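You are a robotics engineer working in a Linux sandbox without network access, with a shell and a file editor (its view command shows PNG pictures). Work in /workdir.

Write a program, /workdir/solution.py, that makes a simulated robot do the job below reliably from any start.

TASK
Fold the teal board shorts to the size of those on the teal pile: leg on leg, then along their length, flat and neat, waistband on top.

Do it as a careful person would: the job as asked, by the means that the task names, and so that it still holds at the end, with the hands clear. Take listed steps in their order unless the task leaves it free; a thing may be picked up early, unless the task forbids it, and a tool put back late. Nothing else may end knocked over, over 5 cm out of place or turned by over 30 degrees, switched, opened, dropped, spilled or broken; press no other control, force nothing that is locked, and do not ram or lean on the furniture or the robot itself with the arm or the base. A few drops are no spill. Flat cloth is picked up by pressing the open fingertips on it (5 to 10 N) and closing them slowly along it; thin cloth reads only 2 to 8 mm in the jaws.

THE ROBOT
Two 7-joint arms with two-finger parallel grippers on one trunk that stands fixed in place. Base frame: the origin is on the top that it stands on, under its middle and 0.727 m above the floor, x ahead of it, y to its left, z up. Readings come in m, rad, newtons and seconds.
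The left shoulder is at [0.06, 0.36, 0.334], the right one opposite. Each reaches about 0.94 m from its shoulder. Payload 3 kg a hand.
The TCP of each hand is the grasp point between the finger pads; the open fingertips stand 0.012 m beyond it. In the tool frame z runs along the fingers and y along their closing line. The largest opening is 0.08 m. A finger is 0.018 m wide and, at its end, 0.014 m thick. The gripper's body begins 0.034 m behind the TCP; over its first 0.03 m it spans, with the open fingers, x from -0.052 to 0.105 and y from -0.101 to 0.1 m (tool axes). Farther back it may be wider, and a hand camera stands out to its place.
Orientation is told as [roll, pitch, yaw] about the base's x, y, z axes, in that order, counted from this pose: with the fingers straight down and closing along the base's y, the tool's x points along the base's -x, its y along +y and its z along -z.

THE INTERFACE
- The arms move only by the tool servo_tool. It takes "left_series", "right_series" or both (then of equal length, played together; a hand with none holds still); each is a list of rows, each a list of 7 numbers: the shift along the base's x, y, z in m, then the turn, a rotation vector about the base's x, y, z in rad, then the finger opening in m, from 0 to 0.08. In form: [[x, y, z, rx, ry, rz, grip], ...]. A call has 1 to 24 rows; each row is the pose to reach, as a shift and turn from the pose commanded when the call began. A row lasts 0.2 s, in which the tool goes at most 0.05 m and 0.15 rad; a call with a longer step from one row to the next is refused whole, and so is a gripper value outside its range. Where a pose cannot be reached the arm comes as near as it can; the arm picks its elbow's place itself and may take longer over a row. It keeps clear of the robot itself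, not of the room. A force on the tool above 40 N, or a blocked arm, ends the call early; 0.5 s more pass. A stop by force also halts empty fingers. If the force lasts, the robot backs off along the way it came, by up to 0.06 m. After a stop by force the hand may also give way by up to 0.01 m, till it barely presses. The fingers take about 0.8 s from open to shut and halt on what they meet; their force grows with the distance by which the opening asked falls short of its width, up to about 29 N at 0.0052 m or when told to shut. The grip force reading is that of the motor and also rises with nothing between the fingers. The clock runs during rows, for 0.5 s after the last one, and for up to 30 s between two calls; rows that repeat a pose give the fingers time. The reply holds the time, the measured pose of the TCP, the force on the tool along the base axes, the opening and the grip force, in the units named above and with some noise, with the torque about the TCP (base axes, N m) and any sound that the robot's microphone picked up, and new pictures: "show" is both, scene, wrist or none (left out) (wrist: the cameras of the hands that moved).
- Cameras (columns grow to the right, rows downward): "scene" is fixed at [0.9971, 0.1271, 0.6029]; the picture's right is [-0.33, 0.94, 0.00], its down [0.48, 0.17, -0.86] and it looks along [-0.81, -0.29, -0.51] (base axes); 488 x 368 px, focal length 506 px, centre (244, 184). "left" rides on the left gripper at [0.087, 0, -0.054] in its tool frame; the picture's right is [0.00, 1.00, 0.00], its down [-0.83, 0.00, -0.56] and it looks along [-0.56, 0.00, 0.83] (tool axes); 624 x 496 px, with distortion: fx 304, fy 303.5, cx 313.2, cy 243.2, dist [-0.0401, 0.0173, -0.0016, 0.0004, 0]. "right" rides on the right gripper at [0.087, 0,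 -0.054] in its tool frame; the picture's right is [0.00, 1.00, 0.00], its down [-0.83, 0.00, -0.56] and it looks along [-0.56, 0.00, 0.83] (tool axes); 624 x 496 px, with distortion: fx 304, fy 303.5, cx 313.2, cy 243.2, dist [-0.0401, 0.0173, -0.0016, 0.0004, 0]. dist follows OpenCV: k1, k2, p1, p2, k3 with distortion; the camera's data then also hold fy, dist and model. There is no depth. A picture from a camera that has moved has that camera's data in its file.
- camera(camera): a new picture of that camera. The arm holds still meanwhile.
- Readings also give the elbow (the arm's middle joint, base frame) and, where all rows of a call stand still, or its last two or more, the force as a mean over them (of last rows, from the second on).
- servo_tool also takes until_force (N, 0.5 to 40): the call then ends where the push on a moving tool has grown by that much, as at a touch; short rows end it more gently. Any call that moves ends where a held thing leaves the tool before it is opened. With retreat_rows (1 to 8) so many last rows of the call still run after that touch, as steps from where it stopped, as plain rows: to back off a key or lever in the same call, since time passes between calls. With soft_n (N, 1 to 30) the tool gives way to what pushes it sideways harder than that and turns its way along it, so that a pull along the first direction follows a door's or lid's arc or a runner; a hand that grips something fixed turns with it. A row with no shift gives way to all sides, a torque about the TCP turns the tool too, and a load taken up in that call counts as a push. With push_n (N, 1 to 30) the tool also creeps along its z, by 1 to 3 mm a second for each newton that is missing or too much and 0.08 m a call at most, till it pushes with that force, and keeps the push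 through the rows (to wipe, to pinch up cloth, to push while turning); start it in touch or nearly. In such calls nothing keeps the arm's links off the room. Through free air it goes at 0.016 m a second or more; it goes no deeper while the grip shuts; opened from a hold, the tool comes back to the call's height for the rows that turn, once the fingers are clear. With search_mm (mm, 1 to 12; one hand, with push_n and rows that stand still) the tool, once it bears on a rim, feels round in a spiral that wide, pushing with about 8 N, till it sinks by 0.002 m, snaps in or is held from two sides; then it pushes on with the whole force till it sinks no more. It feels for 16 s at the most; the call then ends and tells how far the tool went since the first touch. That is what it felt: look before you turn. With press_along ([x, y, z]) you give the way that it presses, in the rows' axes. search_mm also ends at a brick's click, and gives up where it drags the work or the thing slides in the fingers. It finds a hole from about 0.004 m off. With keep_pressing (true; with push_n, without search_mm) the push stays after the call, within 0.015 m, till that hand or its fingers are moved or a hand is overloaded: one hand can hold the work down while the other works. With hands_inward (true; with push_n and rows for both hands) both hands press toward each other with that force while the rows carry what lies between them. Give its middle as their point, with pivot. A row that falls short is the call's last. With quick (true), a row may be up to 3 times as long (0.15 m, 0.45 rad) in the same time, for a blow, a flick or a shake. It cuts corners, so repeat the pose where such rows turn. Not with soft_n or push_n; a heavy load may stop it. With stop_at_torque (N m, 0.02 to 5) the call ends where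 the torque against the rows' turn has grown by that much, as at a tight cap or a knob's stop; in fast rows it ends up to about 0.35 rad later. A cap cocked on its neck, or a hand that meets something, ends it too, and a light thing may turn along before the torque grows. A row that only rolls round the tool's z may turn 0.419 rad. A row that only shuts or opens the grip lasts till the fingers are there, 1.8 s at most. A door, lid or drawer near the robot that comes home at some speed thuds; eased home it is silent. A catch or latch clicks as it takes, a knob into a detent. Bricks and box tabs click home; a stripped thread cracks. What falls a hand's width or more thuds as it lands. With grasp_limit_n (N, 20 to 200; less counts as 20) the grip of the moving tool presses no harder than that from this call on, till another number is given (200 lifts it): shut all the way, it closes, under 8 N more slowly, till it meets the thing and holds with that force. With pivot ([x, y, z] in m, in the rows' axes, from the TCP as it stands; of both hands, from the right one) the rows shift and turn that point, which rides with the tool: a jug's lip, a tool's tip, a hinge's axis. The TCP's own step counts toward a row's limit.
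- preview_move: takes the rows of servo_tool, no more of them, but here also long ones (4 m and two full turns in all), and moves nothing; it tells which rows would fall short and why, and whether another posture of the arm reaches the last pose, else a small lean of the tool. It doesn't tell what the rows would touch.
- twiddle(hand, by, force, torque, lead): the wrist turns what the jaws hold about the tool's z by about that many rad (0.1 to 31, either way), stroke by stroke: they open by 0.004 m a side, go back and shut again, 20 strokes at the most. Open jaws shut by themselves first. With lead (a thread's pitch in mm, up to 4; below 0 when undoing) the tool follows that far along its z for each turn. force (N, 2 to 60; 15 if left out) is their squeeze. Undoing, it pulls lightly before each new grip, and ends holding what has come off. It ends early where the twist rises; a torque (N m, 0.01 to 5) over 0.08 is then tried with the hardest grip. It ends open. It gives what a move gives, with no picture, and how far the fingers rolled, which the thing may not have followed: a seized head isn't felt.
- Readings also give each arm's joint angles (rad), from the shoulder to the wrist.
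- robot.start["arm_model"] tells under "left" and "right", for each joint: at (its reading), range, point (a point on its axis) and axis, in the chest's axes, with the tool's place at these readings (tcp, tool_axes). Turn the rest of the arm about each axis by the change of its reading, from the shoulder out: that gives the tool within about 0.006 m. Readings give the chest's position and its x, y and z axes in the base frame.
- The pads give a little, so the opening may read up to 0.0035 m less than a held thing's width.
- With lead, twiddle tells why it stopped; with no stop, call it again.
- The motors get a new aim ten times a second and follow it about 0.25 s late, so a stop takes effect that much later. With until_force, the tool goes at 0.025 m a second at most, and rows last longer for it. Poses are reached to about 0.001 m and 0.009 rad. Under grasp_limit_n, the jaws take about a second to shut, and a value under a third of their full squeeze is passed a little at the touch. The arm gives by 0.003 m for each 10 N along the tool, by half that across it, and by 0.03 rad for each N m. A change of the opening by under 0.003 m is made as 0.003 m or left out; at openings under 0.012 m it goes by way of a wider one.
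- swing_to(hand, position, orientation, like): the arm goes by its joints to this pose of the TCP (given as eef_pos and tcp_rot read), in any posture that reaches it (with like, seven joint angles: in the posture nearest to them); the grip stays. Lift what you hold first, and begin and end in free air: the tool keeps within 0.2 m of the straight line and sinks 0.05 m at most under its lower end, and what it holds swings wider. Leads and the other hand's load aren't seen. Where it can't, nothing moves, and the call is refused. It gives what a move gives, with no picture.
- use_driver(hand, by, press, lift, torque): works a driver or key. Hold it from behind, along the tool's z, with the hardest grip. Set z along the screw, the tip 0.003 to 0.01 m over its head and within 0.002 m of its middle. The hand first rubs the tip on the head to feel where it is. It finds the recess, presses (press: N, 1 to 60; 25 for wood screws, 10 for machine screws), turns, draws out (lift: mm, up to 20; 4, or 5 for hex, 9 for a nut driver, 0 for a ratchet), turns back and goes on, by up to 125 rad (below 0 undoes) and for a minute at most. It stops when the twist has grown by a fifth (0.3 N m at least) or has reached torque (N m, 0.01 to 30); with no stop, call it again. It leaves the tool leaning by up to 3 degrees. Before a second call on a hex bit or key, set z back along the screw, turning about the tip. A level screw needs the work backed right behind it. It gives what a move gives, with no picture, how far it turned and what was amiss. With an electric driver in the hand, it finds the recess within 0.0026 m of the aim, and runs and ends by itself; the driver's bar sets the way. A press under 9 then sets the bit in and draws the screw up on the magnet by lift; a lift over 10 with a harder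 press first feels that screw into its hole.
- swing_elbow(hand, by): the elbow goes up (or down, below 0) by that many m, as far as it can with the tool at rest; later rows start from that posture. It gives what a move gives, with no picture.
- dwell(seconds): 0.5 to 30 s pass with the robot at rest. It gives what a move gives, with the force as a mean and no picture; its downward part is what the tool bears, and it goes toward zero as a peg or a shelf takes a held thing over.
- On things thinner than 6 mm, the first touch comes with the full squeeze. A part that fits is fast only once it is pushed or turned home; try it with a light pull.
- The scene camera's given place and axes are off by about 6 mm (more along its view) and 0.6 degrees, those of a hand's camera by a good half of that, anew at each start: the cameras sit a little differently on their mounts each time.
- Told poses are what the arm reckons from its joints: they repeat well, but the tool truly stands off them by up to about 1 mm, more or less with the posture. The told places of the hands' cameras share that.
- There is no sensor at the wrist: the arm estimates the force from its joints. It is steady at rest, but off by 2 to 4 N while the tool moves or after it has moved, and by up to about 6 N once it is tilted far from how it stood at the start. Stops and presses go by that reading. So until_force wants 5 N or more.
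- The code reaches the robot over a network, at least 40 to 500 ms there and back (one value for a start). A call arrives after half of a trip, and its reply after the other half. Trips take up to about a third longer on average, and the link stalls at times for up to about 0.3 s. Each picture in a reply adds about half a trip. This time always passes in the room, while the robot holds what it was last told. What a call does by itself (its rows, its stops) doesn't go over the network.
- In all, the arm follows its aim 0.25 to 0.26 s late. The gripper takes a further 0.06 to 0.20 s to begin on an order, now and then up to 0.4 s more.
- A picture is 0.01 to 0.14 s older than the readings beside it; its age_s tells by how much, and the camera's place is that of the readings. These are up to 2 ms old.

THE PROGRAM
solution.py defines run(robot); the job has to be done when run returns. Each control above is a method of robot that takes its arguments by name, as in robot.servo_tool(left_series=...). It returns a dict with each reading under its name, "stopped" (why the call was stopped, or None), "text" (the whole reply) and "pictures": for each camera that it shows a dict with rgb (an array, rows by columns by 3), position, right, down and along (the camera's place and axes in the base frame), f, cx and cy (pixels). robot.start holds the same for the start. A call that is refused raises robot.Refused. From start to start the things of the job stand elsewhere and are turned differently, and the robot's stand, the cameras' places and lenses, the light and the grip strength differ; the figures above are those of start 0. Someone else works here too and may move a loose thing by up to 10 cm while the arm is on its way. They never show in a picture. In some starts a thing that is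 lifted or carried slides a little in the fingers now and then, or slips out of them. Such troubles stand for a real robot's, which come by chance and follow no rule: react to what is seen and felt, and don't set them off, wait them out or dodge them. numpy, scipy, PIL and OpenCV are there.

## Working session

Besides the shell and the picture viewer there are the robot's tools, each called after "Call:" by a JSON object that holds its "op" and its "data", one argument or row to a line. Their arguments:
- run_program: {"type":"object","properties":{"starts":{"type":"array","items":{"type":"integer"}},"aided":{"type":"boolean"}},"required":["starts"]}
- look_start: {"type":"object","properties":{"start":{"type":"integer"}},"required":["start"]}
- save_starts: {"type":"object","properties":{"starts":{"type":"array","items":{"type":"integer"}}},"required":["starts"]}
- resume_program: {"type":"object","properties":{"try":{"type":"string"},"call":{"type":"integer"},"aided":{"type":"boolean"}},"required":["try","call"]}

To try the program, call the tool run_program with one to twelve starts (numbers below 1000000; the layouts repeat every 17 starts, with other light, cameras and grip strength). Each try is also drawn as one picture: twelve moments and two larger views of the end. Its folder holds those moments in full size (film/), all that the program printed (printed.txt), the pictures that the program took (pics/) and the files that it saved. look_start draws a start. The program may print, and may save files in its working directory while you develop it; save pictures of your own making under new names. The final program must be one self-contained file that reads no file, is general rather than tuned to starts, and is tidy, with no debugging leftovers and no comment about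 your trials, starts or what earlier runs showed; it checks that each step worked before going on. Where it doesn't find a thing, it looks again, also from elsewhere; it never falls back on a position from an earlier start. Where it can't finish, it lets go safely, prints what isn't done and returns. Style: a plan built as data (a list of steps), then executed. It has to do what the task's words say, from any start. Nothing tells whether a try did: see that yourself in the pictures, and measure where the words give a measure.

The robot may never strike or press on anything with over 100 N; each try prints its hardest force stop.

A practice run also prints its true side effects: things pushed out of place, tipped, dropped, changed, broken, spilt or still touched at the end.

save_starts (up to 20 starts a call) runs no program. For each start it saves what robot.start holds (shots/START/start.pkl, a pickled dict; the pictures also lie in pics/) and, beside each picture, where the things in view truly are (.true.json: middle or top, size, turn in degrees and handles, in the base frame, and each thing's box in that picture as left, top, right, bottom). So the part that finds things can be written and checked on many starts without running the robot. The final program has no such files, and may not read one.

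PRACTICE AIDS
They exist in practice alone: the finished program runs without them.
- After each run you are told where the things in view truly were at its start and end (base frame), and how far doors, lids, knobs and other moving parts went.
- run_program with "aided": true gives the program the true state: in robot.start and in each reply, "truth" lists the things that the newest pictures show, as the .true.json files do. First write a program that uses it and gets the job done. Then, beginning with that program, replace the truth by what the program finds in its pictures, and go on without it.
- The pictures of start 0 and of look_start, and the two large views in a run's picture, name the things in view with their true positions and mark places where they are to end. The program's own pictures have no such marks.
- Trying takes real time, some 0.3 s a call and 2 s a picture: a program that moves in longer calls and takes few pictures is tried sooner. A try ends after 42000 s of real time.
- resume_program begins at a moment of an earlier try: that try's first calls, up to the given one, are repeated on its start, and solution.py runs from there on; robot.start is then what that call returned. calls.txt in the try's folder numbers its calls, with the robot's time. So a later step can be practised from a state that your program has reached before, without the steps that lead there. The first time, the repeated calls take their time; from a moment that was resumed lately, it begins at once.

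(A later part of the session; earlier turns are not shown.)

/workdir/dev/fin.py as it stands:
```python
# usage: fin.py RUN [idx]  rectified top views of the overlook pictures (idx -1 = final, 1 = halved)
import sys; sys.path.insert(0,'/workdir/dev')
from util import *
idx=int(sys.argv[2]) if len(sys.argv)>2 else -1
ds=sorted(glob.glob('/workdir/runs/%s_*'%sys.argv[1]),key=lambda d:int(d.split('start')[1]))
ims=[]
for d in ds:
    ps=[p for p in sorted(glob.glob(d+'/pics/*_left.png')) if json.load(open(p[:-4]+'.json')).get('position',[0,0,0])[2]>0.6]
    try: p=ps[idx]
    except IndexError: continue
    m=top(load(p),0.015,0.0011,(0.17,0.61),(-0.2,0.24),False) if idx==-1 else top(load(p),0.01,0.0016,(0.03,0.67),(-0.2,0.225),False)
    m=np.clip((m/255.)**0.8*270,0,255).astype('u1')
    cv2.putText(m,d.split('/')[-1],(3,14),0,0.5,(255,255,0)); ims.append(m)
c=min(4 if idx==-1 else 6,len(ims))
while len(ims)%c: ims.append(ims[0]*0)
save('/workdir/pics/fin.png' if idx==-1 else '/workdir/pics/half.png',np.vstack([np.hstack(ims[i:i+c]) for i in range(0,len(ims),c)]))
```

```bash
cd /workdir && cat dev/main.py
```

```text
"""Fold the board shorts leg on leg, then along their length, to the pile's size.

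Both folds are made the same way: the two hands pinch the cloth on the fold
line, lift it until its two sides hang against each other, and lay it down
sideways with the free edges trailing.  Lengths are in m, angles in degrees.
"""
from collections import namedtuple
from contextlib import suppress

import cv2
import numpy as np
from scipy.interpolate import PchipInterpolator
from scipy.spatial import cKDTree
from scipy.spatial.transform import Rotation

HANDS = ("left", "right")
SIDE = {"left": 1.0, "right": -1.0}
UP = np.array([0.0, 0.0, 1.0])

MAX_ROWS = 24
ROW_SHIFT, ROW_TURN = 0.047, 0.138   # longest step of a row (m, rad)
FINGERTIP = 0.012        # fingertips beyond the TCP
HANDS_APART = 0.19       # least distance of the hands side by side
HIGH_HOVER = 0.2         # fingertips above the table for a near look
LOW_HOVER = 0.035        # fingertips above the table before feeling for it

WIDE_OPEN = 0.08
NEARLY_SHUT = 0.014      # narrowest opening that the jaws drive to directly
STROKE_STEP = 0.005      # change of the opening in a row while the fingers slide
PRESS_N = 8.0
FIRM_GRIP_N = 12.0
PRESSED_FLAT = 0.007     # fingertips that stand higher have not flattened the layers
LAYER = 0.0009           # one layer of cloth in the jaws

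CELL = 0.002             # grid of the top view
VIEW_X, VIEW_Y = (-0.05, 0.80), (-0.85, 0.85)
LOOK_SHIFTS = [(0.0, 0.0), (0.05, 0.08), (-0.07, 0.04), (0.0, 0.18)]
CAMERA_ERROR = 0.006
PILE_HEIGHT = 0.015      # of its outline, seen from above

END_INSET = 0.04         # pinch points, from the waist and the hems
SIDE_INSET = {"left": 0.03, "right": 0.04}
OFF_CENTRE = 0.003       # toward the upper leg, which takes the shorter way as the shorts are laid
FOLD_BULGE = 0.012       # what the second fold's round edge adds to the length
SIZE_TOLERANCE = 0.035

Pose = namedtuple("Pose", "position rotation")
Patch = namedtuple("Patch", "outline points area whole")
Shorts = namedtuple("Shorts", "frame length half_width half_waist area")
Step = namedtuple("Step", "goal action retry_from")


class Setback(Exception):
    """A step did not have the effect that it should have."""


def both(value):
    return dict.fromkeys(HANDS, value)


def heading_of(vector):
    return np.degrees(np.arctan2(vector[1], vector[0]))


def attitude(heading=0.0, spin=0.0, roll=0.0, pitch=0.0):
    """Fingers down, spun about themselves, then tilted in axes turned by heading."""
    return (Rotation.from_euler("xyz", [roll, pitch, heading], degrees=True)
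            * Rotation.from_euler("z", spin, degrees=True))


class Frame:
    """Axes on the table: u along the shorts from the waist, v across to the left."""

    def __init__(self, origin, direction):
        self.origin = np.array([origin[0], origin[1], 0.0])
        self.along = np.array([direction[0], direction[1], 0.0]) / np.hypot(direction[0], direction[1])
        self.across = np.cross(UP, self.along)
        self.heading = heading_of(self.along)

    def point(self, u, v):
        return self.origin + u * self.along + v * self.across

    def local(self, points):
        offset = np.asarray(points)[..., :2] - self.origin[:2]
        return offset @ self.along[:2], offset @ self.across[:2]


# ---------------------------------------------------------------- seeing

def teal_at(picture, points):
    """For a grid of base-frame points in a hand camera's picture: (shows teal, is in clear view)."""
    offset = points - np.asarray(picture["position"])
    depth = np.maximum(offset @ np.asarray(picture["along"]), 1e-3)
    x = np.clip(offset @ np.asarray(picture["right"]) / depth, -2, 2)
    y = np.clip(offset @ np.asarray(picture["down"]) / depth, -2, 2)
    clear_of_fingers = (y < 0.24) | ((np.abs(x) < 0.1) & (y < 0.7))
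    k1, k2, p1, p2, k3 = picture.get("dist", np.zeros(5))
    r2 = x * x + y * y
    radial = 1 + r2 * (k1 + r2 * (k2 + r2 * k3))
    fx, fy = picture["f"], picture.get("fy", picture["f"])
    column = picture["cx"] + fx * (x * radial + 2 * p1 * x * y + p2 * (r2 + 2 * x * x))
    row = picture["cy"] + fy * (y * radial + p1 * (r2 + 2 * y * y) + 2 * p2 * x * y)
    rows, columns = picture["rgb"].shape[:2]
    seen = clear_of_fingers & (column > 1) & (column < columns - 2) & (row > 1) & (row < rows - 2)
    image = cv2.GaussianBlur(np.asarray(picture["rgb"], np.float32), (0, 0), 0.8)
    colour = cv2.remap(image, column.astype(np.float32), row.astype(np.float32), cv2.INTER_LINEAR)
    red, green, blue = np.moveaxis(colour, -1, 0)
    return seen & (green > 1.18 * red + 3) & (blue > red) & (green > 0.72 * blue), seen


def teal_along(picture, start, direction, distances):
    teal, seen = teal_at(picture, (start + np.outer(distances, direction))[None])
    return teal[0], seen[0]


def edge_distance(picture, start, direction, reach):
    """How far from start the cloth ends; None if start is off it or no end is in view."""
    distances = np.arange(0.0, reach, 0.001)
    teal, seen = teal_along(picture, start, direction, distances)
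    bare = np.convolve(seen & ~teal, np.ones(3), "valid") == 3
    return distances[np.argmax(bare)] if teal[0] and bare.any() else None


def teal_patches(pictures, height):
    """The teal patches on the level plane at that height, largest first."""
    xs, ys = np.arange(*VIEW_X, CELL), np.arange(*VIEW_Y, CELL)
    grid = np.stack(np.meshgrid(xs, ys, [height], indexing="ij"), -1)[:, :, 0]
    views = [teal_at(picture, grid) for picture in pictures]
    votes, voters = (np.sum(layer, 0).astype(np.float32) for layer in zip(*views))
    mask = cv2.GaussianBlur(votes / np.maximum(voters, 1), (0, 0), 1.5) > 0.5
    mask = cv2.morphologyEx(mask.astype(np.uint8), cv2.MORPH_OPEN, np.ones((5, 5), np.uint8))
    border = cv2.dilate((voters == 0).astype(np.uint8), np.ones((7, 7), np.uint8)) > 0
    patches = []
    for contour in cv2.findContours(mask, cv2.RETR_EXTERNAL, cv2.CHAIN_APPROX_NONE)[0]:
        if cv2.contourArea(contour) * CELL ** 2 > 0.015:
            inside = cv2.drawContours(np.zeros_like(mask), [contour], 0, 1, cv2.FILLED) > 0
            outline = grid[contour[:, 0, 1], contour[:, 0, 0], :2]
            patches.append(Patch(outline, grid[inside][:, :2], inside.sum() * CELL ** 2,
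                                 (inside & border).sum() < 20))
    return sorted(patches, key=lambda patch: -patch.area)


def nearest_patch(patches, place):
    """The patch that lies at or near that place, if it is wholly in view."""
    def distance(patch):
        return np.linalg.norm(patch.points.mean(0) - place[:2])

    patch = min(patches, key=distance, default=None)
    return patch if patch is not None and patch.whole and distance(patch) < 0.25 else None


def box_sides(patch):
    """Sides of the smallest rectangle round a patch, the shorter first."""
    return np.sort(cv2.minAreaRect(patch.outline.astype(np.float32))[1]) + CELL


def solidity(patch):
    """The part of its convex hull that a patch fills."""
    outline = patch.outline.astype(np.float32)
    return cv2.contourArea(outline) / cv2.contourArea(cv2.convexHull(outline))


def extent_across(frame, patch, at):
    """Right and left limit of a patch at one place along the frame."""
    u, v = frame.local(patch.points)
    strip = v[np.abs(u - at) < 2 * CELL]
    if not len(strip):
        raise Setback("the cloth has an unexpected outline")
    return strip.min(), strip.max()


def extent_along(frame, patch, at):
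    """Near and far limit of a patch at one place across the frame."""
    return extent_across(Frame(frame.origin, -frame.across), patch, -at)


def onto_left_edge(frame, patch, stations):
    """The frame moved onto the line that the patch's left edge follows at those places along it."""
    slope, offset = np.polyfit(stations, [extent_across(frame, patch, u)[1] for u in stations], 1)
    return Frame(frame.point(0, offset), frame.along + slope * frame.across)


def mirror_line(patch):
    """A frame on the patch's line of symmetry, and how far its two sides differ on average."""
    middle, outline, sample = patch.points.mean(0), cKDTree(patch.outline), patch.outline[::5]
    frames = [Frame(middle, (np.cos(a), np.sin(a))) for a in np.radians(np.arange(-90, 90, 0.5))]
    mismatch = [outline.query(sample - 2 * np.outer(frame.local(sample)[1], frame.across[:2]))[0].mean()
                for frame in frames]
    return frames[np.argmin(mismatch)], min(mismatch)


def open_shorts(patch):
    """Measure a patch as shorts spread flat; None unless it is symmetric and flares to the hems."""
    frame, mismatch = mirror_line(patch)
    u, v = frame.local(patch.outline)
    near, far = (np.ptp(extent_across(frame, patch, at))
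                 for at in (u.min() + END_INSET, u.max() - END_INSET))
    if not patch.whole or mismatch > 0.008 or max(near, far) < 1.15 * min(near, far):
        return None
    frame = Frame(frame.origin, np.sign(far - near) * frame.along)
    half_width = np.ptp(v) / 2
    waist, hem = np.mean([extent_along(frame, patch, s * half_width / 3) for s in (-1, 1)], 0)
    return Shorts(Frame(frame.point(waist, 0), frame.along), hem - waist, half_width,
                  min(near, far) / 2, patch.area)


# ---------------------------------------------------------------- moving

def smooth_rows(knots, stride, ramp):
    """Rows through each hand's knots (shift, turn), speeding up and slowing down over ramp rows."""
    legs = np.diff(knots, axis=1)
    effort = np.maximum(np.linalg.norm(legs[..., :3], axis=2) / stride,
                        np.linalg.norm(legs[..., 3:], axis=2) / ROW_TURN).max(0)
    marks = np.r_[0.0, np.cumsum(np.maximum(effort, 0.01))]
    curve = PchipInterpolator(marks, knots, axis=1)
    count = int(np.ceil(marks[-1])) + ramp
    while True:
        ticks = np.arange(count) + 0.5
        speed = np.minimum(1.0, np.minimum(ticks, count - ticks) / ramp)
        rows = curve(np.r_[0.0, np.cumsum(speed)] / speed.sum() * marks[-1])
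        steps = np.diff(rows, axis=1)
        if (np.linalg.norm(steps[..., :3], axis=2).max() < ROW_SHIFT
                and np.linalg.norm(steps[..., 3:], axis=2).max() < ROW_TURN):
            return rows[:, 1:]
        count += 1


class Arms:
    """Both arms, moved by absolute poses and kept off the table unless feeling for it."""

    def __init__(self, robot):
        self.robot = robot
        self.reading = robot.start
        self.grip = {hand: min(WIDE_OPEN, self.opening(hand)) for hand in HANDS}
        self.table = 0.0     # the base stands on the table; refined by touch

    def pose(self, hand):
        return Pose(np.array(self.reading[hand + "_eef_pos"], float),
                    Rotation.from_euler("xyz", self.reading[hand + "_tcp_rot"]))

    def opening(self, hand):
        return self.reading[hand + "_opening"]

    def height(self, hand):
        """Of the fingertips above the table."""
        return self.pose(hand).position[2] - FINGERTIP - self.table

    def spin(self, hand):
        """How far the hand is spun from its rest, counted in the way that its wrist can go."""
        turned = -SIDE[hand] * heading_of(self.pose(hand).rotation.apply([1.0, 0.0, 0.0]))
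        return (turned + 90) % 360 - 90

    def pressing(self, hand):
        return self.reading[hand + "_force"][2] > 0.6 * PRESS_N and self.height(hand) < PRESSED_FLAT

    def holding(self, hand, layers=1.0):
        return self.grip[hand] == 0.0 and self.opening(hand) > layers * LAYER

    def above(self, place, height):
        """The TCP position that has the fingertips so high over a place on the table."""
        return np.array([place[0], place[1], self.table + FINGERTIP + height])

    def at_height(self, hand, height):
        """The hand's pose, moved straight up or down to that height."""
        place, rotation = self.pose(hand)
        return Pose(self.above(place, height), rotation)

    def picture(self, hand):
        return self.robot.camera(camera=hand)["pictures"][hand]

    def play(self, paths, **options):
        """Run rows of (pose, opening) for each hand; returns why they were stopped, or None."""
        for first in range(0, len(next(iter(paths.values()))), MAX_ROWS):
            series = {}
            for hand, path in paths.items():
                now = self.pose(hand)
                series[hand] = [np.r_[pose.position - now.position,
                                      (pose.rotation * now.rotation.inv()).as_rotvec(), opening].tolist()
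                                for pose, opening in path[first:first + MAX_ROWS]]
            try:
                self.reading = self.robot.servo_tool(
                    **{hand + "_series": rows for hand, rows in series.items()}, **options)
            except self.robot.Refused as refusal:
                raise Setback(f"a move was refused: {refusal}") from refusal
            self.grip.update({hand: rows[-1][6] for hand, rows in series.items()})
            if self.reading["stopped"]:
                return self.reading["stopped"]
            if "out of reach" in self.reading["text"]:
                return "a pose was out of reach"
        return None

    def glide(self, routes, stride=0.045, ramp=2, grips=None):
        """Move smoothly through each hand's list of poses."""
        starts = {hand: self.pose(hand) for hand in routes}
        knots = np.array([[np.r_[pose.position, (pose.rotation * start.rotation.inv()).as_rotvec()]
                           for pose in [start, *routes[hand]]] for hand, start in starts.items()])
        rows = smooth_rows(knots, stride, ramp)
        paths = {}
        for (hand, start), own_rows in zip(starts.items(), rows):
            floor = min(start.position[2], self.table + 2 * FINGERTIP)
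            paths[hand] = [(Pose(np.r_[row[:2], max(row[2], floor)],
                                 Rotation.from_rotvec(row[3:]) * start.rotation),
                            (grips or self.grip)[hand]) for row in own_rows]
        stopped = self.play(paths)
        if stopped and "left the tool" in stopped and all(map(self.holding, routes)):
            # Only a crease slid out of the jaws: go on from the nearest row.
            places = np.array([self.pose(hand).position for hand in routes])
            nearest = np.linalg.norm(rows[..., :3] - places[:, None], axis=2).sum(0).argmin()
            stopped = self.play({hand: path[nearest:] for hand, path in paths.items()})
        if stopped:
            raise Setback(stopped)

    def rise(self, hands, height):
        """Go straight up until the fingertips are at least so high."""
        routes = {hand: [self.at_height(hand, height)] for hand in hands
                  if self.height(hand) < height - 0.003}
        if routes:
            self.glide(routes, ramp=1)

    def set_jaws(self, openings, rows=1, **options):
        self.play({hand: [(self.pose(hand), opening)] * rows for hand, opening in openings.items()},
                  **options)
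< truncated lines 324-360 >
...   self.set_jaws({hand: self.opening(hand) + 0.003 for hand in slack})
            self.set_jaws(dict.fromkeys(slack, 0.0))
        self.rise(HANDS, 0.022)
        for hand in HANDS:
            if not self.holding(hand, layers):
                self.stroke(spans)
                raise Setback(f"the {hand} hand did not get all the layers")

    def carry(self, routes):
        """Move the held cloth gently, so that it does not swing."""
        self.glide(routes, stride=0.03, ramp=5)
        for hand in HANDS:
            if not self.holding(hand):
                raise Setback(f"the cloth slipped out of the {hand} hand")

    def let_go(self, away):
        """Open both hands without pushing the laid cloth back, and lift them off it."""
        self.glide({hand: [Pose(self.pose(hand).position + away[hand], self.pose(hand).rotation)]
                    for hand in HANDS}, stride=0.008, ramp=1, grips=both(0.045))
        self.rise(HANDS, 0.12)

    def withdraw(self):
        """Lower whatever is still held onto the table, let go of it and clear the hands."""
        lower = {hand: [self.at_height(hand, min(0.05, self.height(hand)))]
                 for hand in HANDS if self.holding(hand)}
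        if lower:
            with suppress(Setback):
                self.glide(lower, stride=0.03)
        self.set_jaws({hand: max(0.045, self.grip[hand]) for hand in HANDS})
        self.rise(HANDS, HIGH_HOVER)

    def pass_midway(self, grips):
        """Go to where each hand, spun a quarter turn, is clear of the other and of the post."""
        self.glide({"left": [Pose(self.above((0.50, 0.17), 0.26), attitude(spin=-90))],
                    "right": [Pose(self.above((0.28, -0.11), 0.26), attitude(spin=90))]}, grips=grips)

    def overlook(self, shift):
        """Raise both open hands over the table and return their cameras' pictures."""
        self.rise(HANDS, 0.12)
        if any(self.spin(hand) > 135 for hand in HANDS):
            self.pass_midway(both(WIDE_OPEN))
        self.glide({hand: [Pose(np.array([0.49 + shift[0], SIDE[hand] * (0.17 + shift[1]), 0.56]),
                                attitude(pitch=28))] for hand in HANDS}, grips=both(WIDE_OPEN))
        return {hand: self.picture(hand) for hand in HANDS}


# ---------------------------------------------------------------- the job

class Folding:
    """The steps of the job, and what they have found out so far."""

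    def __init__(self, robot):
        self.arms = Arms(robot)
        self.shorts = None       # as they lay spread out
        self.pile = None
        self.fold_at = None      # the second fold's distance from the waist
        self.halved = None       # frame on the first fold's edge
        self.laid_at = None      # middle of the shorts after the latest fold
        self.spots = {}          # where each hand is to pinch

    def search(self, what, find):
        """Look down on the table from one place after another until find succeeds."""
        for shift in LOOK_SHIFTS:
            found = find(self.arms.overlook(shift))
            if found is not None:
                return found
        raise Setback(f"could not make out {what}")

    def find_laid(self, height):
        return self.search("the shorts", lambda pictures: nearest_patch(
            teal_patches(pictures.values(), self.arms.table + height), self.laid_at))

    def hover(self, frame, spin, height, grips=None, hands=HANDS):
        self.arms.glide({hand: [Pose(self.arms.above(self.spots[hand], height),
                                     attitude(frame.heading, -SIDE[hand] * spin))] for hand in hands},
                        grips=grips)

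    def edge_shift(self, picture, place, outward, tolerance=0.025, height=0.004):
        """How far beyond a place the cloth's edge lies; it has to be about there."""
        start = np.r_[place[:2], self.arms.table + height] - tolerance * outward
        distance = edge_distance(picture, start, outward, 2 * tolerance + 0.003)
        if distance is None:
            raise Setback("the shorts are not where they were seen")
        return distance - tolerance

    def survey(self):
        def find(pictures):
            patches = teal_patches(pictures.values(), self.arms.table)
            shorts = open_shorts(patches[0]) if len(patches) > 1 else None
            if shorts is None or (self.shorts is not None and shorts.area < 0.88 * self.shorts.area):
                return None
            for patch in patches[1:]:
                place = patch.points.mean(0)
                nearer = pictures["left" if place[1] > 0 else "right"]
                pile = nearest_patch(teal_patches([nearer], self.arms.table + PILE_HEIGHT), place)
                if pile is not None and np.abs(box_sides(pile) - shorts.half_width).min() < 0.05:
                    return shorts, pile
            return None

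        shorts, self.pile = self.search("the spread shorts and the pile", find)
        if self.shorts is None:
            pile_length = max(box_sides(self.pile), key=lambda side: abs(side - shorts.half_width))
            self.shorts, self.fold_at = shorts, pile_length - FOLD_BULGE
        else:
            self.shorts = self.shorts._replace(frame=shorts.frame)

    # The first fold: the right hand takes the waistband, the left one both legs.

    def centre_spot(self, hand):
        return self.shorts.frame.point(self.shorts.length - END_INSET if hand == "left" else END_INSET, 0)

    def correct_spot(self, hand, along, across):
        """Follow a near look, less the error of a camera that is now turned the other way round."""
        shift = along * self.shorts.frame.along + across * self.shorts.frame.across
        self.spots[hand] = self.centre_spot(hand) + shift - np.clip(shift / 2, -CAMERA_ERROR, CAMERA_ERROR)

    def leg_gap(self, picture, place):
        """Middle and width of the bare table between the legs, on a line across through a place."""
        offsets = np.arange(-0.06, 0.06, 0.001)
        teal, seen = teal_along(picture, np.r_[place[:2], self.arms.table + 0.003],
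                                self.shorts.frame.across, offsets)
        bare = offsets[seen & ~teal]
        return (bare.mean() if len(bare) else 0.0), 0.001 * len(bare)

    def aim_between_legs(self):
        """Put the left hand's spot midway between the legs, near the hems; returns their gap."""
        frame, picture = self.shorts.frame, self.arms.picture("left")
        middle, gap = self.leg_gap(picture, self.centre_spot("left"))
        if abs(middle) > 0.02:
            raise Setback("the legs are not where they were seen")
        hems = [self.edge_shift(picture, frame.point(self.shorts.length, middle + v), frame.along)
                for v in (-0.055, 0.055)]
        self.correct_spot("left", np.mean(hems), middle)
        return gap

    def aim_at_waistband(self):
        frame, picture = self.shorts.frame, self.arms.picture("right")
        left, right = (self.edge_shift(picture, frame.point(END_INSET, s * self.shorts.half_waist),
                                       s * frame.across, tolerance=0.03) for s in (1, -1))
        waist = self.edge_shift(picture, frame.origin, -frame.along, tolerance=0.03)
        self.correct_spot("right", -waist, (left - right) / 2)

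    def reach_centre_line(self):
        self.spots = {hand: self.centre_spot(hand) for hand in HANDS}
        self.arms.pass_midway({"left": WIDE_OPEN, "right": 0.05})
        self.hover(self.shorts.frame, 180, HIGH_HOVER)
        gap = self.aim_between_legs()
        self.aim_at_waistband()
        self.hover(self.shorts.frame, 180, LOW_HOVER)
        if abs(self.aim_between_legs() - gap) > 0.025:
            raise Setback("the legs are not where they were seen")

    def gather_legs(self):
        arms, frame, middle = self.arms, self.shorts.frame, self.spots["left"]
        self.hover(frame, 180, LOW_HOVER, hands=["left"])
        arms.press(["left"])
        arms.table += arms.height("left") - 2 * LAYER
        self.spots["left"] = middle - OFF_CENTRE * frame.across
        for _ in range(3):
            _, gap = self.leg_gap(arms.picture("left"), middle + END_INSET / 2 * frame.along)
            if gap < 0.01:
                return
            arms.stroke({"left": max(NEARLY_SHUT, WIDE_OPEN - gap - 0.002)})
            arms.rise(["left"], 0.018)
            self.hover(frame, 180, 0.018, grips={"left": WIDE_OPEN}, hands=["left"])
            arms.press(["left"])
        raise Setback("the legs did not come together")

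    def pinch_centre_line(self):
        along = self.shorts.frame.along
        self.edge_shift(self.arms.picture("right"), self.spots["right"] - END_INSET * along, -along)
        self.arms.pinch(layers=3)

    def lay_leg_on_leg(self):
        arms = self.arms
        hem, waist = arms.pose("left").position, arms.pose("right").position
        span = np.linalg.norm((hem - waist)[:2])

        def route(*stations):
            routes = {"left": [], "right": []}
            for waist_y, hem_y, height, roll in stations:
                line = np.array([np.sqrt(span ** 2 - (hem_y - waist_y) ** 2), hem_y - waist_y])
                rotation = attitude(heading_of(line), 180, roll=roll)
                routes["right"].append(Pose(arms.above((waist[0], waist_y), height), rotation))
                routes["left"].append(Pose(arms.above((waist[0] + line[0], hem_y), height), rotation))
            return routes

        # Swing out to the right as far as both arms reach; land to the left, short of the pile.
        hang = self.shorts.half_width - 0.02
        end = min(0.16, self.pile.outline[:, 1].min() - 0.15)
        arms.carry(route((waist[1], hem[1], 0.6 * hang, 0), (-0.05, -0.08, hang, 0), (-0.11, -0.25, hang, 0)))
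        arms.carry(route((-0.10, -0.19, 0.93 * hang, 0), (-0.07, -0.07, 0.7 * hang, 0),
                         (0.0, end - 0.13, 0.5 * hang, 0), (min(0.12, end), end, 0.022, -15)))
        self.halved = Frame(arms.pose("right").position, arms.pose("left").position - arms.pose("right").position)
        self.laid_at = self.halved.point(span / 2, -self.shorts.half_width / 2)
        arms.let_go({"left": 0.015 * self.halved.across, "right": 0.008 * self.halved.across})

    def inspect_halved(self):
        patch = self.find_laid(0.01)
        if not 0.44 < patch.area / self.shorts.area < 0.545 or solidity(patch) < 0.945:
            raise Setback("the legs do not lie flat on each other")
        start = self.halved.local(patch.outline)[0].min()
        frame = onto_left_edge(self.halved, patch, start + np.linspace(0.1, 0.55, 12) * self.shorts.length)
        waist, _ = extent_along(frame, patch, -self.shorts.half_waist / 2)
        self.halved = frame = Frame(frame.point(waist, 0), frame.along)
        right, left = extent_across(frame, patch, self.fold_at)
        self.spots = {"left": frame.point(self.fold_at, left - SIDE_INSET["left"]),
                      "right": frame.point(self.fold_at, right + SIDE_INSET["right"])}

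    # The second fold: the hands take its line side by side.

    def hover_side_by_side(self, height):
        across = self.halved.across
        lack = max(0.0, HANDS_APART - (self.spots["left"] - self.spots["right"]) @ across)
        for hand in HANDS:
            self.spots[hand] += SIDE[hand] * across * lack / 2
        self.hover(self.halved, 90, height, grips=both(0.072))

    def reach_cross_line(self):
        arms, frame = self.arms, self.halved
        self.hover_side_by_side(HIGH_HOVER + 0.02)
        self.edge_shift(arms.picture("left"), frame.point(0, -self.shorts.half_waist / 2), -frame.along,
                        height=0.012)
        self.hover_side_by_side(LOW_HOVER)
        for hand, inset in SIDE_INSET.items():
            outward = SIDE[hand] * frame.across
            self.spots[hand] += outward * self.edge_shift(
                arms.picture(hand), self.spots[hand] + inset * outward, outward, height=0.008)
        self.hover_side_by_side(LOW_HOVER)

    def pinch_cross_line(self):
        self.arms.pinch(layers=5.5)

    def lay_waist_on_legs(self):
        arms, frame = self.arms, self.halved
        at = frame.local(arms.pose("left").position)[0]
        sides = {hand: frame.local(arms.pose(hand).position)[1] for hand in HANDS}

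        def route(*stations):
            return {hand: [Pose(arms.above(frame.point(u, sides[hand]), height),
                                attitude(frame.heading, -SIDE[hand] * 90, pitch=pitch))
                           for u, height, pitch in stations] for hand in HANDS}

        # Landing toward the hems leaves the legs below and the waistband on top.
        hang = self.shorts.length - at + 0.025
        back, end = at - 0.17, at + 0.135
        arms.carry(route((at - 0.04, 0.55 * hang, 0), (back, hang, 0)))
        arms.carry(route((back + 0.05, 0.93 * hang, 0), (back + 0.16, 0.67 * hang, 0), (end, 0.027, 20)))
        self.laid_at = frame.point(end - at / 2, np.mean(list(sides.values())))
        arms.let_go(both(0.02 * frame.along))

    def inspect_folded(self):
        patch = self.find_laid(PILE_HEIGHT)
        size, wanted = box_sides(patch), box_sides(self.pile)
        if np.abs(size - wanted).max() > SIZE_TOLERANCE or solidity(patch) < 0.88:
            raise Setback("their outline, %.3f x %.3f m, is not like the pile's" % tuple(size))
        print("folded to %.3f x %.3f m; the pile measures %.3f x %.3f m" % (*size, *wanted))


PLAN = [
    Step("find the shorts and the pile", Folding.survey, None),
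    Step("reach over the centre line", Folding.reach_centre_line, Folding.survey),
    Step("draw the legs together", Folding.gather_legs, Folding.survey),
    Step("pinch the waistband and both legs", Folding.pinch_centre_line, Folding.survey),
    Step("lay leg on leg", Folding.lay_leg_on_leg, Folding.survey),
    Step("check the first fold", Folding.inspect_halved, None),
    Step("reach over the second fold line", Folding.reach_cross_line, Folding.inspect_halved),
    Step("pinch both ends of that line", Folding.pinch_cross_line, Folding.inspect_halved),
    Step("lay the waist on the legs", Folding.lay_waist_on_legs, Folding.inspect_halved),
    Step("match the size of the pile", Folding.inspect_folded, None),
]
MAX_RETRIES = 6


def run(robot):
    job = Folding(robot)
    actions = [step.action for step in PLAN]
    index = retries = 0
    while index < len(PLAN):
        step = PLAN[index]
        try:
            step.action(job)
            index += 1
        except Setback as setback:
            print(f"could not {step.goal}: {setback}")
            try:
                job.arms.withdraw()
            except Setback as trouble:
                print(f"could not withdraw the hands: {trouble}")
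            retries += 1
            if step.retry_from is None or retries > MAX_RETRIES:
                print("not done: " + "; ".join(undone.goal for undone in PLAN[index:]))
                return
            index = actions.index(step.retry_from)
```

```bash
cd /workdir && cat dev/trace.py; ls dev runs; cat dev/summ.py
```

```text
# ---- development trace
def _log(*a):
    with open('log.txt','a') as f: print(*a,file=f)
def _wrap():
    import inspect
    play=Arms.play
    def p(self,paths,**o):
        s=play(self,paths,**o); l=self.reading
        who=[f.function for f in inspect.stack(0)[1:5] if f.function not in('run','<module>','_run_code')]
        _log('<'.join(who[:3]),'t=%.0f'%l['time'],*['| %s %s F%s o%.1f g%.0f'%(h[0],np.round(l[h+'_eef_pos'],3),np.round(l[h+'_force']).astype(int),l[h+'_opening']*1000,l[h+'_grip_force']) for h in HANDS],(s or '')[:70])
        for line in l['text'].split('\n'):
            if not line.startswith(('left_','right_','time','chest','left joints','right joints','stopped','stops so')): _log('NOTE',line[:250])
        for t in l.get('truth',[]):
            if t['name']=='board shorts' and ('carry' in who or 'overlook' in who): _log('   T',t['own_corners'],t['neck'],t['top_z'],t['lies_open'])
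        return s
    Arms.play=p
    edge=Folding.edge_shift
    def e(self,picture,place,direction,*a,**k):
        d=None
        try:
            d=edge(self,picture,place,direction,*a,**k); return d
        finally: _log('   edge',np.round(place[:2],3),np.round(direction[:2],1),d if d is None else round(d*1000))
    Folding.edge_shift=e
    gap=Folding.leg_gap
    def g(self,*a,**k):
        d=gap(self,*a,**k); _log('   gap',np.round(d,4),'table',round(self.arms.table,4)); return d
    Folding.leg_gap=g
    carry=Arms.carry
    def c(self,*a,**k):
        try: return carry(self,*a,**k)
        finally:
            for cam in ('scene','left','right'): self.robot.camera(camera=cam)
    Arms.carry=c
    def logged(step,i):
        def act(job):
            import pickle
            st={k:v for k,v in job.__dict__.items() if k!='arms'}
            def enc(v):
                if isinstance(v,Frame): return ('Frame',v.origin,v.along)
                if isinstance(v,tuple) and hasattr(v,'_fields'): return (type(v).__name__,*[enc(x) for x in v])
                return v
            pickle.dump(dict(index=i,state={k:enc(v) for k,v in st.items()},table=job.arms.table,grip=job.arms.grip),open('state_%d.pkl'%_calls[0],'wb'))
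            _log('STEP',i,step.goal,'call',_calls[0])
            return step.action(job)
        return act
    new={s.action:logged(s,i) for i,s in enumerate(PLAN)}
    PLAN[:]=[s._replace(action=new[s.action],retry_from=new.get(s.retry_from)) for s in PLAN]
_calls=[0]
class _Count:
    def __init__(s,r): s.r=r; s.start=r.start; s.Refused=r.Refused
    def __getattr__(s,n):
        def f(**k):
            _calls[0]+=1; return getattr(s.r,n)(**k)
        return f
_wrap()
_run=run
def run(robot): _run(_Count(robot))
def _restore(robot,path):
    import pickle
    d=pickle.load(open(path,'rb')); job=Folding(_Count(robot)); _calls[0]=int(path.split('_')[-1][:-4])
    def dec(v): return globals()[v[0]](*[dec(x) for x in v[1:]]) if isinstance(v,tuple) and isinstance(v[0],str) else v
    job.__dict__.update({k:dec(v) for k,v in d['state'].items()}); job.arms.table=d['table']; job.arms.grip=d['grip']
    return job,d['index']
dev:
e1.py
e2.py
e3.py
e4.py
e5.py
e6.py
e7.py
e8.py
ends.sh
fin.py
lib.py
main.py
main_v1.py
mont.py
offs.py
p2.py
summ.py
t1.py
t2.py
t3.py
t4.py
t5.py
trace.py
tv.py
util.py
var.py
x1.py
x2.py

runs:
002_start1
003_start0
004_start9
005_start9
006_start0
007_start13
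007_start9
008_start12
008_start13
008_start3
008_start9
009_start10
010_start12
010_start13
010_start3
010_start9
011_start12
012_start0
012_start10
012_start11
012_start7
013_start0
013_start10
013_start11
013_start7
014_start0
014_start1
014_start10
014_start11
014_start2
014_start7
015_start11
016_start11
016_start12
016_start13
016_start14
016_start15
016_start16
016_start3
016_start4
016_start5
016_start6
016_start8
016_start9
017_start20
017_start22
017_start26
017_start33
018_start33
019_start1000
019_start1001
019_start1002
019_start1003
019_start1004
019_start1005
019_start1006
019_start1007
019_start1008
019_start1009
019_start1010
019_start1011
import sys,glob,re,numpy as np
for d in sorted(glob.glob('/workdir/runs/%s_*'%sys.argv[1]),key=lambda d:int(d.split('start')[1])):
    L=open(d+'/log.txt').read().split('\n'); out=[]
    for l in L:
        if l.startswith('glide<rise<pinch') or l.startswith('glide<carry'):
            out.append(('P ' if 'pinch' in l else '')+'/'.join('%s(%s)'%m if 'pinch' in l else m[0] for m in re.findall(r' o([\d.]+) g(\d+)',l)))
    T=[l for l in L if l.startswith('   T')]
    s=''
    if T:
        m=re.match(r'   T (\[\[.*\]\]) (\[.*\]) (\S+) (\S+)',T[-1]); c=np.array(eval(m[1])); tb=float([l for l in L if 'table' in l and 'gap' in l][-1].split()[-1])
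        s='hem %.0f waist %.0f top %.0f'%(1e3*np.linalg.norm((c[0]-c[1])[:2]),1e3*np.linalg.norm((c[2]-c[3])[:2]),1e3*(float(m[3])-tb))
    print(d.split('start')[1],s,'|',' '.join(out),*[l[:90] for l in L if l.startswith('NOTE')])
```

```bash
cd /workdir && sed -n 318,366p dev/main.py; cat dev/main.py dev/trace.py > solution.py; wc -l dev/main.py
```

```text
            self.glide(routes, ramp=1)

    def set_jaws(self, openings, rows=1, **options):
        self.play({hand: [(self.pose(hand), opening)] * rows for hand, opening in openings.items()},
                  **options)

    def press(self, hands):
        """Feel down for the table and press the fingertips lightly on what lies there."""
        for hand in hands:
            if self.height(hand) > PRESSED_FLAT:
                heights = np.arange(min(self.height(hand), 0.016), -0.02, -0.002)
                self.play({hand: [(self.at_height(hand, h), self.grip[hand]) for h in heights]},
                          until_force=6.0)
        for extra in (0.0, 0.0, 1.0, 2.0, 2.0, 2.0):
            self.set_jaws({hand: self.grip[hand] for hand in hands}, rows=3, push_n=PRESS_N + extra)
            if all(map(self.pressing, hands)):
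                return
        raise Setback("the fingertips did not get down to the table")

    def stroke(self, openings):
        """Slide the fingertips slowly to these openings, pressing on the cloth to take it along."""
        for _ in range(3):
            if not all(map(self.pressing, openings)):
                self.press(list(openings))
            starts = {hand: np.clip(self.opening(hand), NEARLY_SHUT, WIDE_OPEN) for hand in openings}
            count = int(max(abs(openings[hand] - starts[hand]) for hand in openings) / STROKE_STEP) + 1
            if self.play({hand: [(self.pose(hand), opening) for opening
                                 in np.linspace(starts[hand], openings[hand], count + 1)[1:]]
                          for hand in openings}, push_n=PRESS_N):
                self.grip.update({hand: min(WIDE_OPEN, self.opening(hand)) for hand in openings})
            if all(abs(self.opening(hand) - openings[hand]) < 0.012 for hand in openings):
                return
        raise Setback("the fingers could not slide on the table")

    def pinch(self, layers):
        """Gather the cloth under both hands into a ridge of more than so many layers, or spread it again."""
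        spans = dict(self.grip)
        self.stroke(both(NEARLY_SHUT))
        self.set_jaws(both(0.0))
        slack = [hand for hand in HANDS if self.reading[hand + "_grip_force"] < FIRM_GRIP_N]
        if slack:
            self.set_jaws({hand: self.opening(hand) + 0.003 for hand in slack})
            self.set_jaws(dict.fromkeys(slack, 0.0))
        self.rise(HANDS, 0.022)
        for hand in HANDS:
            if not self.holding(hand, layers):
                self.stroke(spans)
                raise Setback(f"the {hand} hand did not get all the layers")

652 dev/main.py
```

Call:
{"op": "run_program", "data": {
  "starts": [2000,2001,2002,2003],
  "aided": true
}}

```text
start 2000: the program ran to its end; ended at 118 s after 66 calls; force stops 0; side effects: none; picture: runs/020_start2000/film.png
truly, at the start (base frame, m): board shorts middle [0.323, -0.025, 0.002], its own corners (two of the hem, then the upper outer ends) [[0.601, -0.308, 0.006], [0.517, 0.321, 0.006], [0.057, 0.14, 0.007], [0.11, -0.25, 0.01]], the middle of its top edge [0.083, -0.057, 0.001], 100% lying open
truly, at the end (base frame, m): board shorts middle [0.415, 0.049, 0.009], its own corners (two of the hem, then the upper outer ends) [[0.386, -0.106, 0.001], [0.345, -0.112, 0.012], [0.277, -0.037, 0.002], [0.276, -0.041, 0.018]], the middle of its top edge [0.243, 0.149, 0.01], 31% lying open
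folded to 0.279 x 0.289 m; the pile measures 0.285 x 0.311 m

start 2001: the program ran to its end; ended at 102 s after 64 calls; force stops 0; side effects: none; picture: runs/020_start2001/film.png
truly, at the start (base frame, m): board shorts middle [0.346, -0.013, -0.002], its own corners (two of the hem, then the upper outer ends) [[0.599, -0.318, 0.002], [0.569, 0.316, 0.002], [0.095, 0.174, 0.003], [0.115, -0.219, 0.007]], the middle of its top edge [0.105, -0.024, -0.003], 100% lying open; folded board shorts middle [0.298, 0.483, 0.02], turned 99.0 degrees; folded board shorts middle [0.302, 0.493, 0.003], turned 96.0 degrees
truly, at the end (base frame, m): board shorts middle [0.432, 0.057, 0.005], its own corners (two of the hem, then the upper outer ends) [[0.392, -0.114, -0.003], [0.367, -0.11, 0.007], [0.285, -0.018, -0.002], [0.307, -0.041, 0.013]], the middle of its top edge [0.265, 0.135, 0.028], 32% lying open
folded to 0.285 x 0.297 m; the pile measures 0.282 x 0.310 m

start 2002: the program ran to its end; ended at 114 s after 66 calls; force stops 0; side effects: none; picture: runs/020_start2002/film.png
truly, at the start (base frame, m): board shorts middle [0.345, 0.043, -0.003], its own corners (two of the hem, then the upper outer ends) [[0.622, -0.242, 0.001], [0.542, 0.387, 0.001], [0.081, 0.209, 0.001], [0.131, -0.181, 0.005]], the middle of its top edge [0.106, 0.012, -0.004], 100% lying open
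truly, at the end (base frame, m): board shorts middle [0.432, 0.054, 0.004], its own corners (two of the hem, then the upper outer ends) [[0.394, -0.112, -0.004], [0.357, -0.1, 0.009], [0.281, -0.018, -0.003], [0.302, -0.037, 0.012]], the middle of its top edge [0.265, 0.149, 0.018], 31% lying open
folded to 0.283 x 0.285 m; the pile measures 0.279 x 0.301 m

start 2003: the program ran to its end; ended at 138 s after 66 calls; force stops 0; side effects: none; picture: runs/020_start2003/film.png
truly, at the start (base frame, m): board shorts middle [0.345, -0.002, 0.002], its own corners (two of the hem, then the upper outer ends) [[0.606, -0.302, 0.006], [0.56, 0.331, 0.006], [0.09, 0.178, 0.006], [0.119, -0.214, 0.01]], the middle of its top edge [0.104, -0.02, 0.001], 100% lying open; folded board shorts middle [0.306, 0.494, 0.024], turned 95.0 degrees; folded board shorts middle [0.312, 0.508, 0.007], turned 92.0 degrees
truly, at the end (base frame, m): board shorts middle [0.436, 0.049, 0.009], its own corners (two of the hem, then the upper outer ends) [[0.404, -0.125, 0.001], [0.386, -0.123, 0.012], [0.294, -0.039, 0.001], [0.3, -0.046, 0.019]], the middle of its top edge [0.255, 0.138, 0.018], 32% lying open
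folded to 0.282 x 0.295 m; the pile measures 0.281 x 0.310 m
```

```bash
cd /workdir && python3 dev/summ.py 020; python3 dev/offs.py 020; python3 dev/fin.py 020; sh dev/ends.sh 020; cat dev/ends.sh
```

```text
2000 hem 41 waist 4 top 34 | P 3.8(31)/5.2(31) 3.8/5.1 3.8/5.1 P 7.8(30)/9.2(31) 7.8/9.1 7.7/8.8
2001 hem 25 waist 32 top 35 | P 3.9(37)/4.8(36) 3.9/4.8 3.9/4.8 P 8.7(15)/6.9(25) 8.7/6.9 8.4/6.9
2002 hem 39 waist 28 top 39 | P 4.1(20)/5.2(20) 4.1/5.2 4.1/5.0 P 7.6(16)/6.8(7) 7.6/6.5 7.6/6.8
2003 hem 18 waist 9 top 34 | P 4.2(16)/5.7(18) 4.1/5.6 4.2/5.5 P 10.9(23)/10.1(20) 10.8/9.9 10.8/9.9
2000 up h -9, -1 w-15, +2 | flat h +1, -8 w +2, -7 | up h+60,+24 w-13, +4 | flat h+41, +1 w -1, -4
2001 up h-10,+14 w-15, +5 | flat h+10, -0 w+10,-20 | up h+47, +5 w-18,+17 | flat h+24, -7 w+19,-26
2002 up h-12,+16 w-22, +3 | flat h +9, +2 w +5, -8 | up h+33,+20 w -1, +5 | flat h+35,-16 w+19,-21
2003 up h-11, +6 w-14, +3 | flat h +3, -5 w +3,-10 | up h+26, +2 w-16, +6 | flat h+18, -4 w +5, -8
#!/bin/bash
# usage: ends.sh RUN  -> montage of the two large end views
python3 - "$@" <<'P'
import sys,glob,cv2,numpy as np
ds=[d for a in sys.argv[1:] for d in sorted(glob.glob('/workdir/runs/%s*'%a),key=lambda d:int(d.split('start')[1]))]
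ims=[]
for d in ds:
    m=cv2.imread(d+'/film.png')[600:]
    m=np.hstack([m[:,55:585],m[:,708:1211]]); m=cv2.resize(m,None,fx=0.75,fy=0.75,interpolation=cv2.INTER_AREA)
    cv2.putText(m,d.split('/')[-1],(3,14),0,0.5,(0,255,255)); ims.append(m)
if len(ims)%2: ims.append(ims[0]*0)
cv2.imwrite('/workdir/pics/ends.png',np.vstack([np.hstack(ims[i:i+2]) for i in range(0,len(ims),2)]))
P
```

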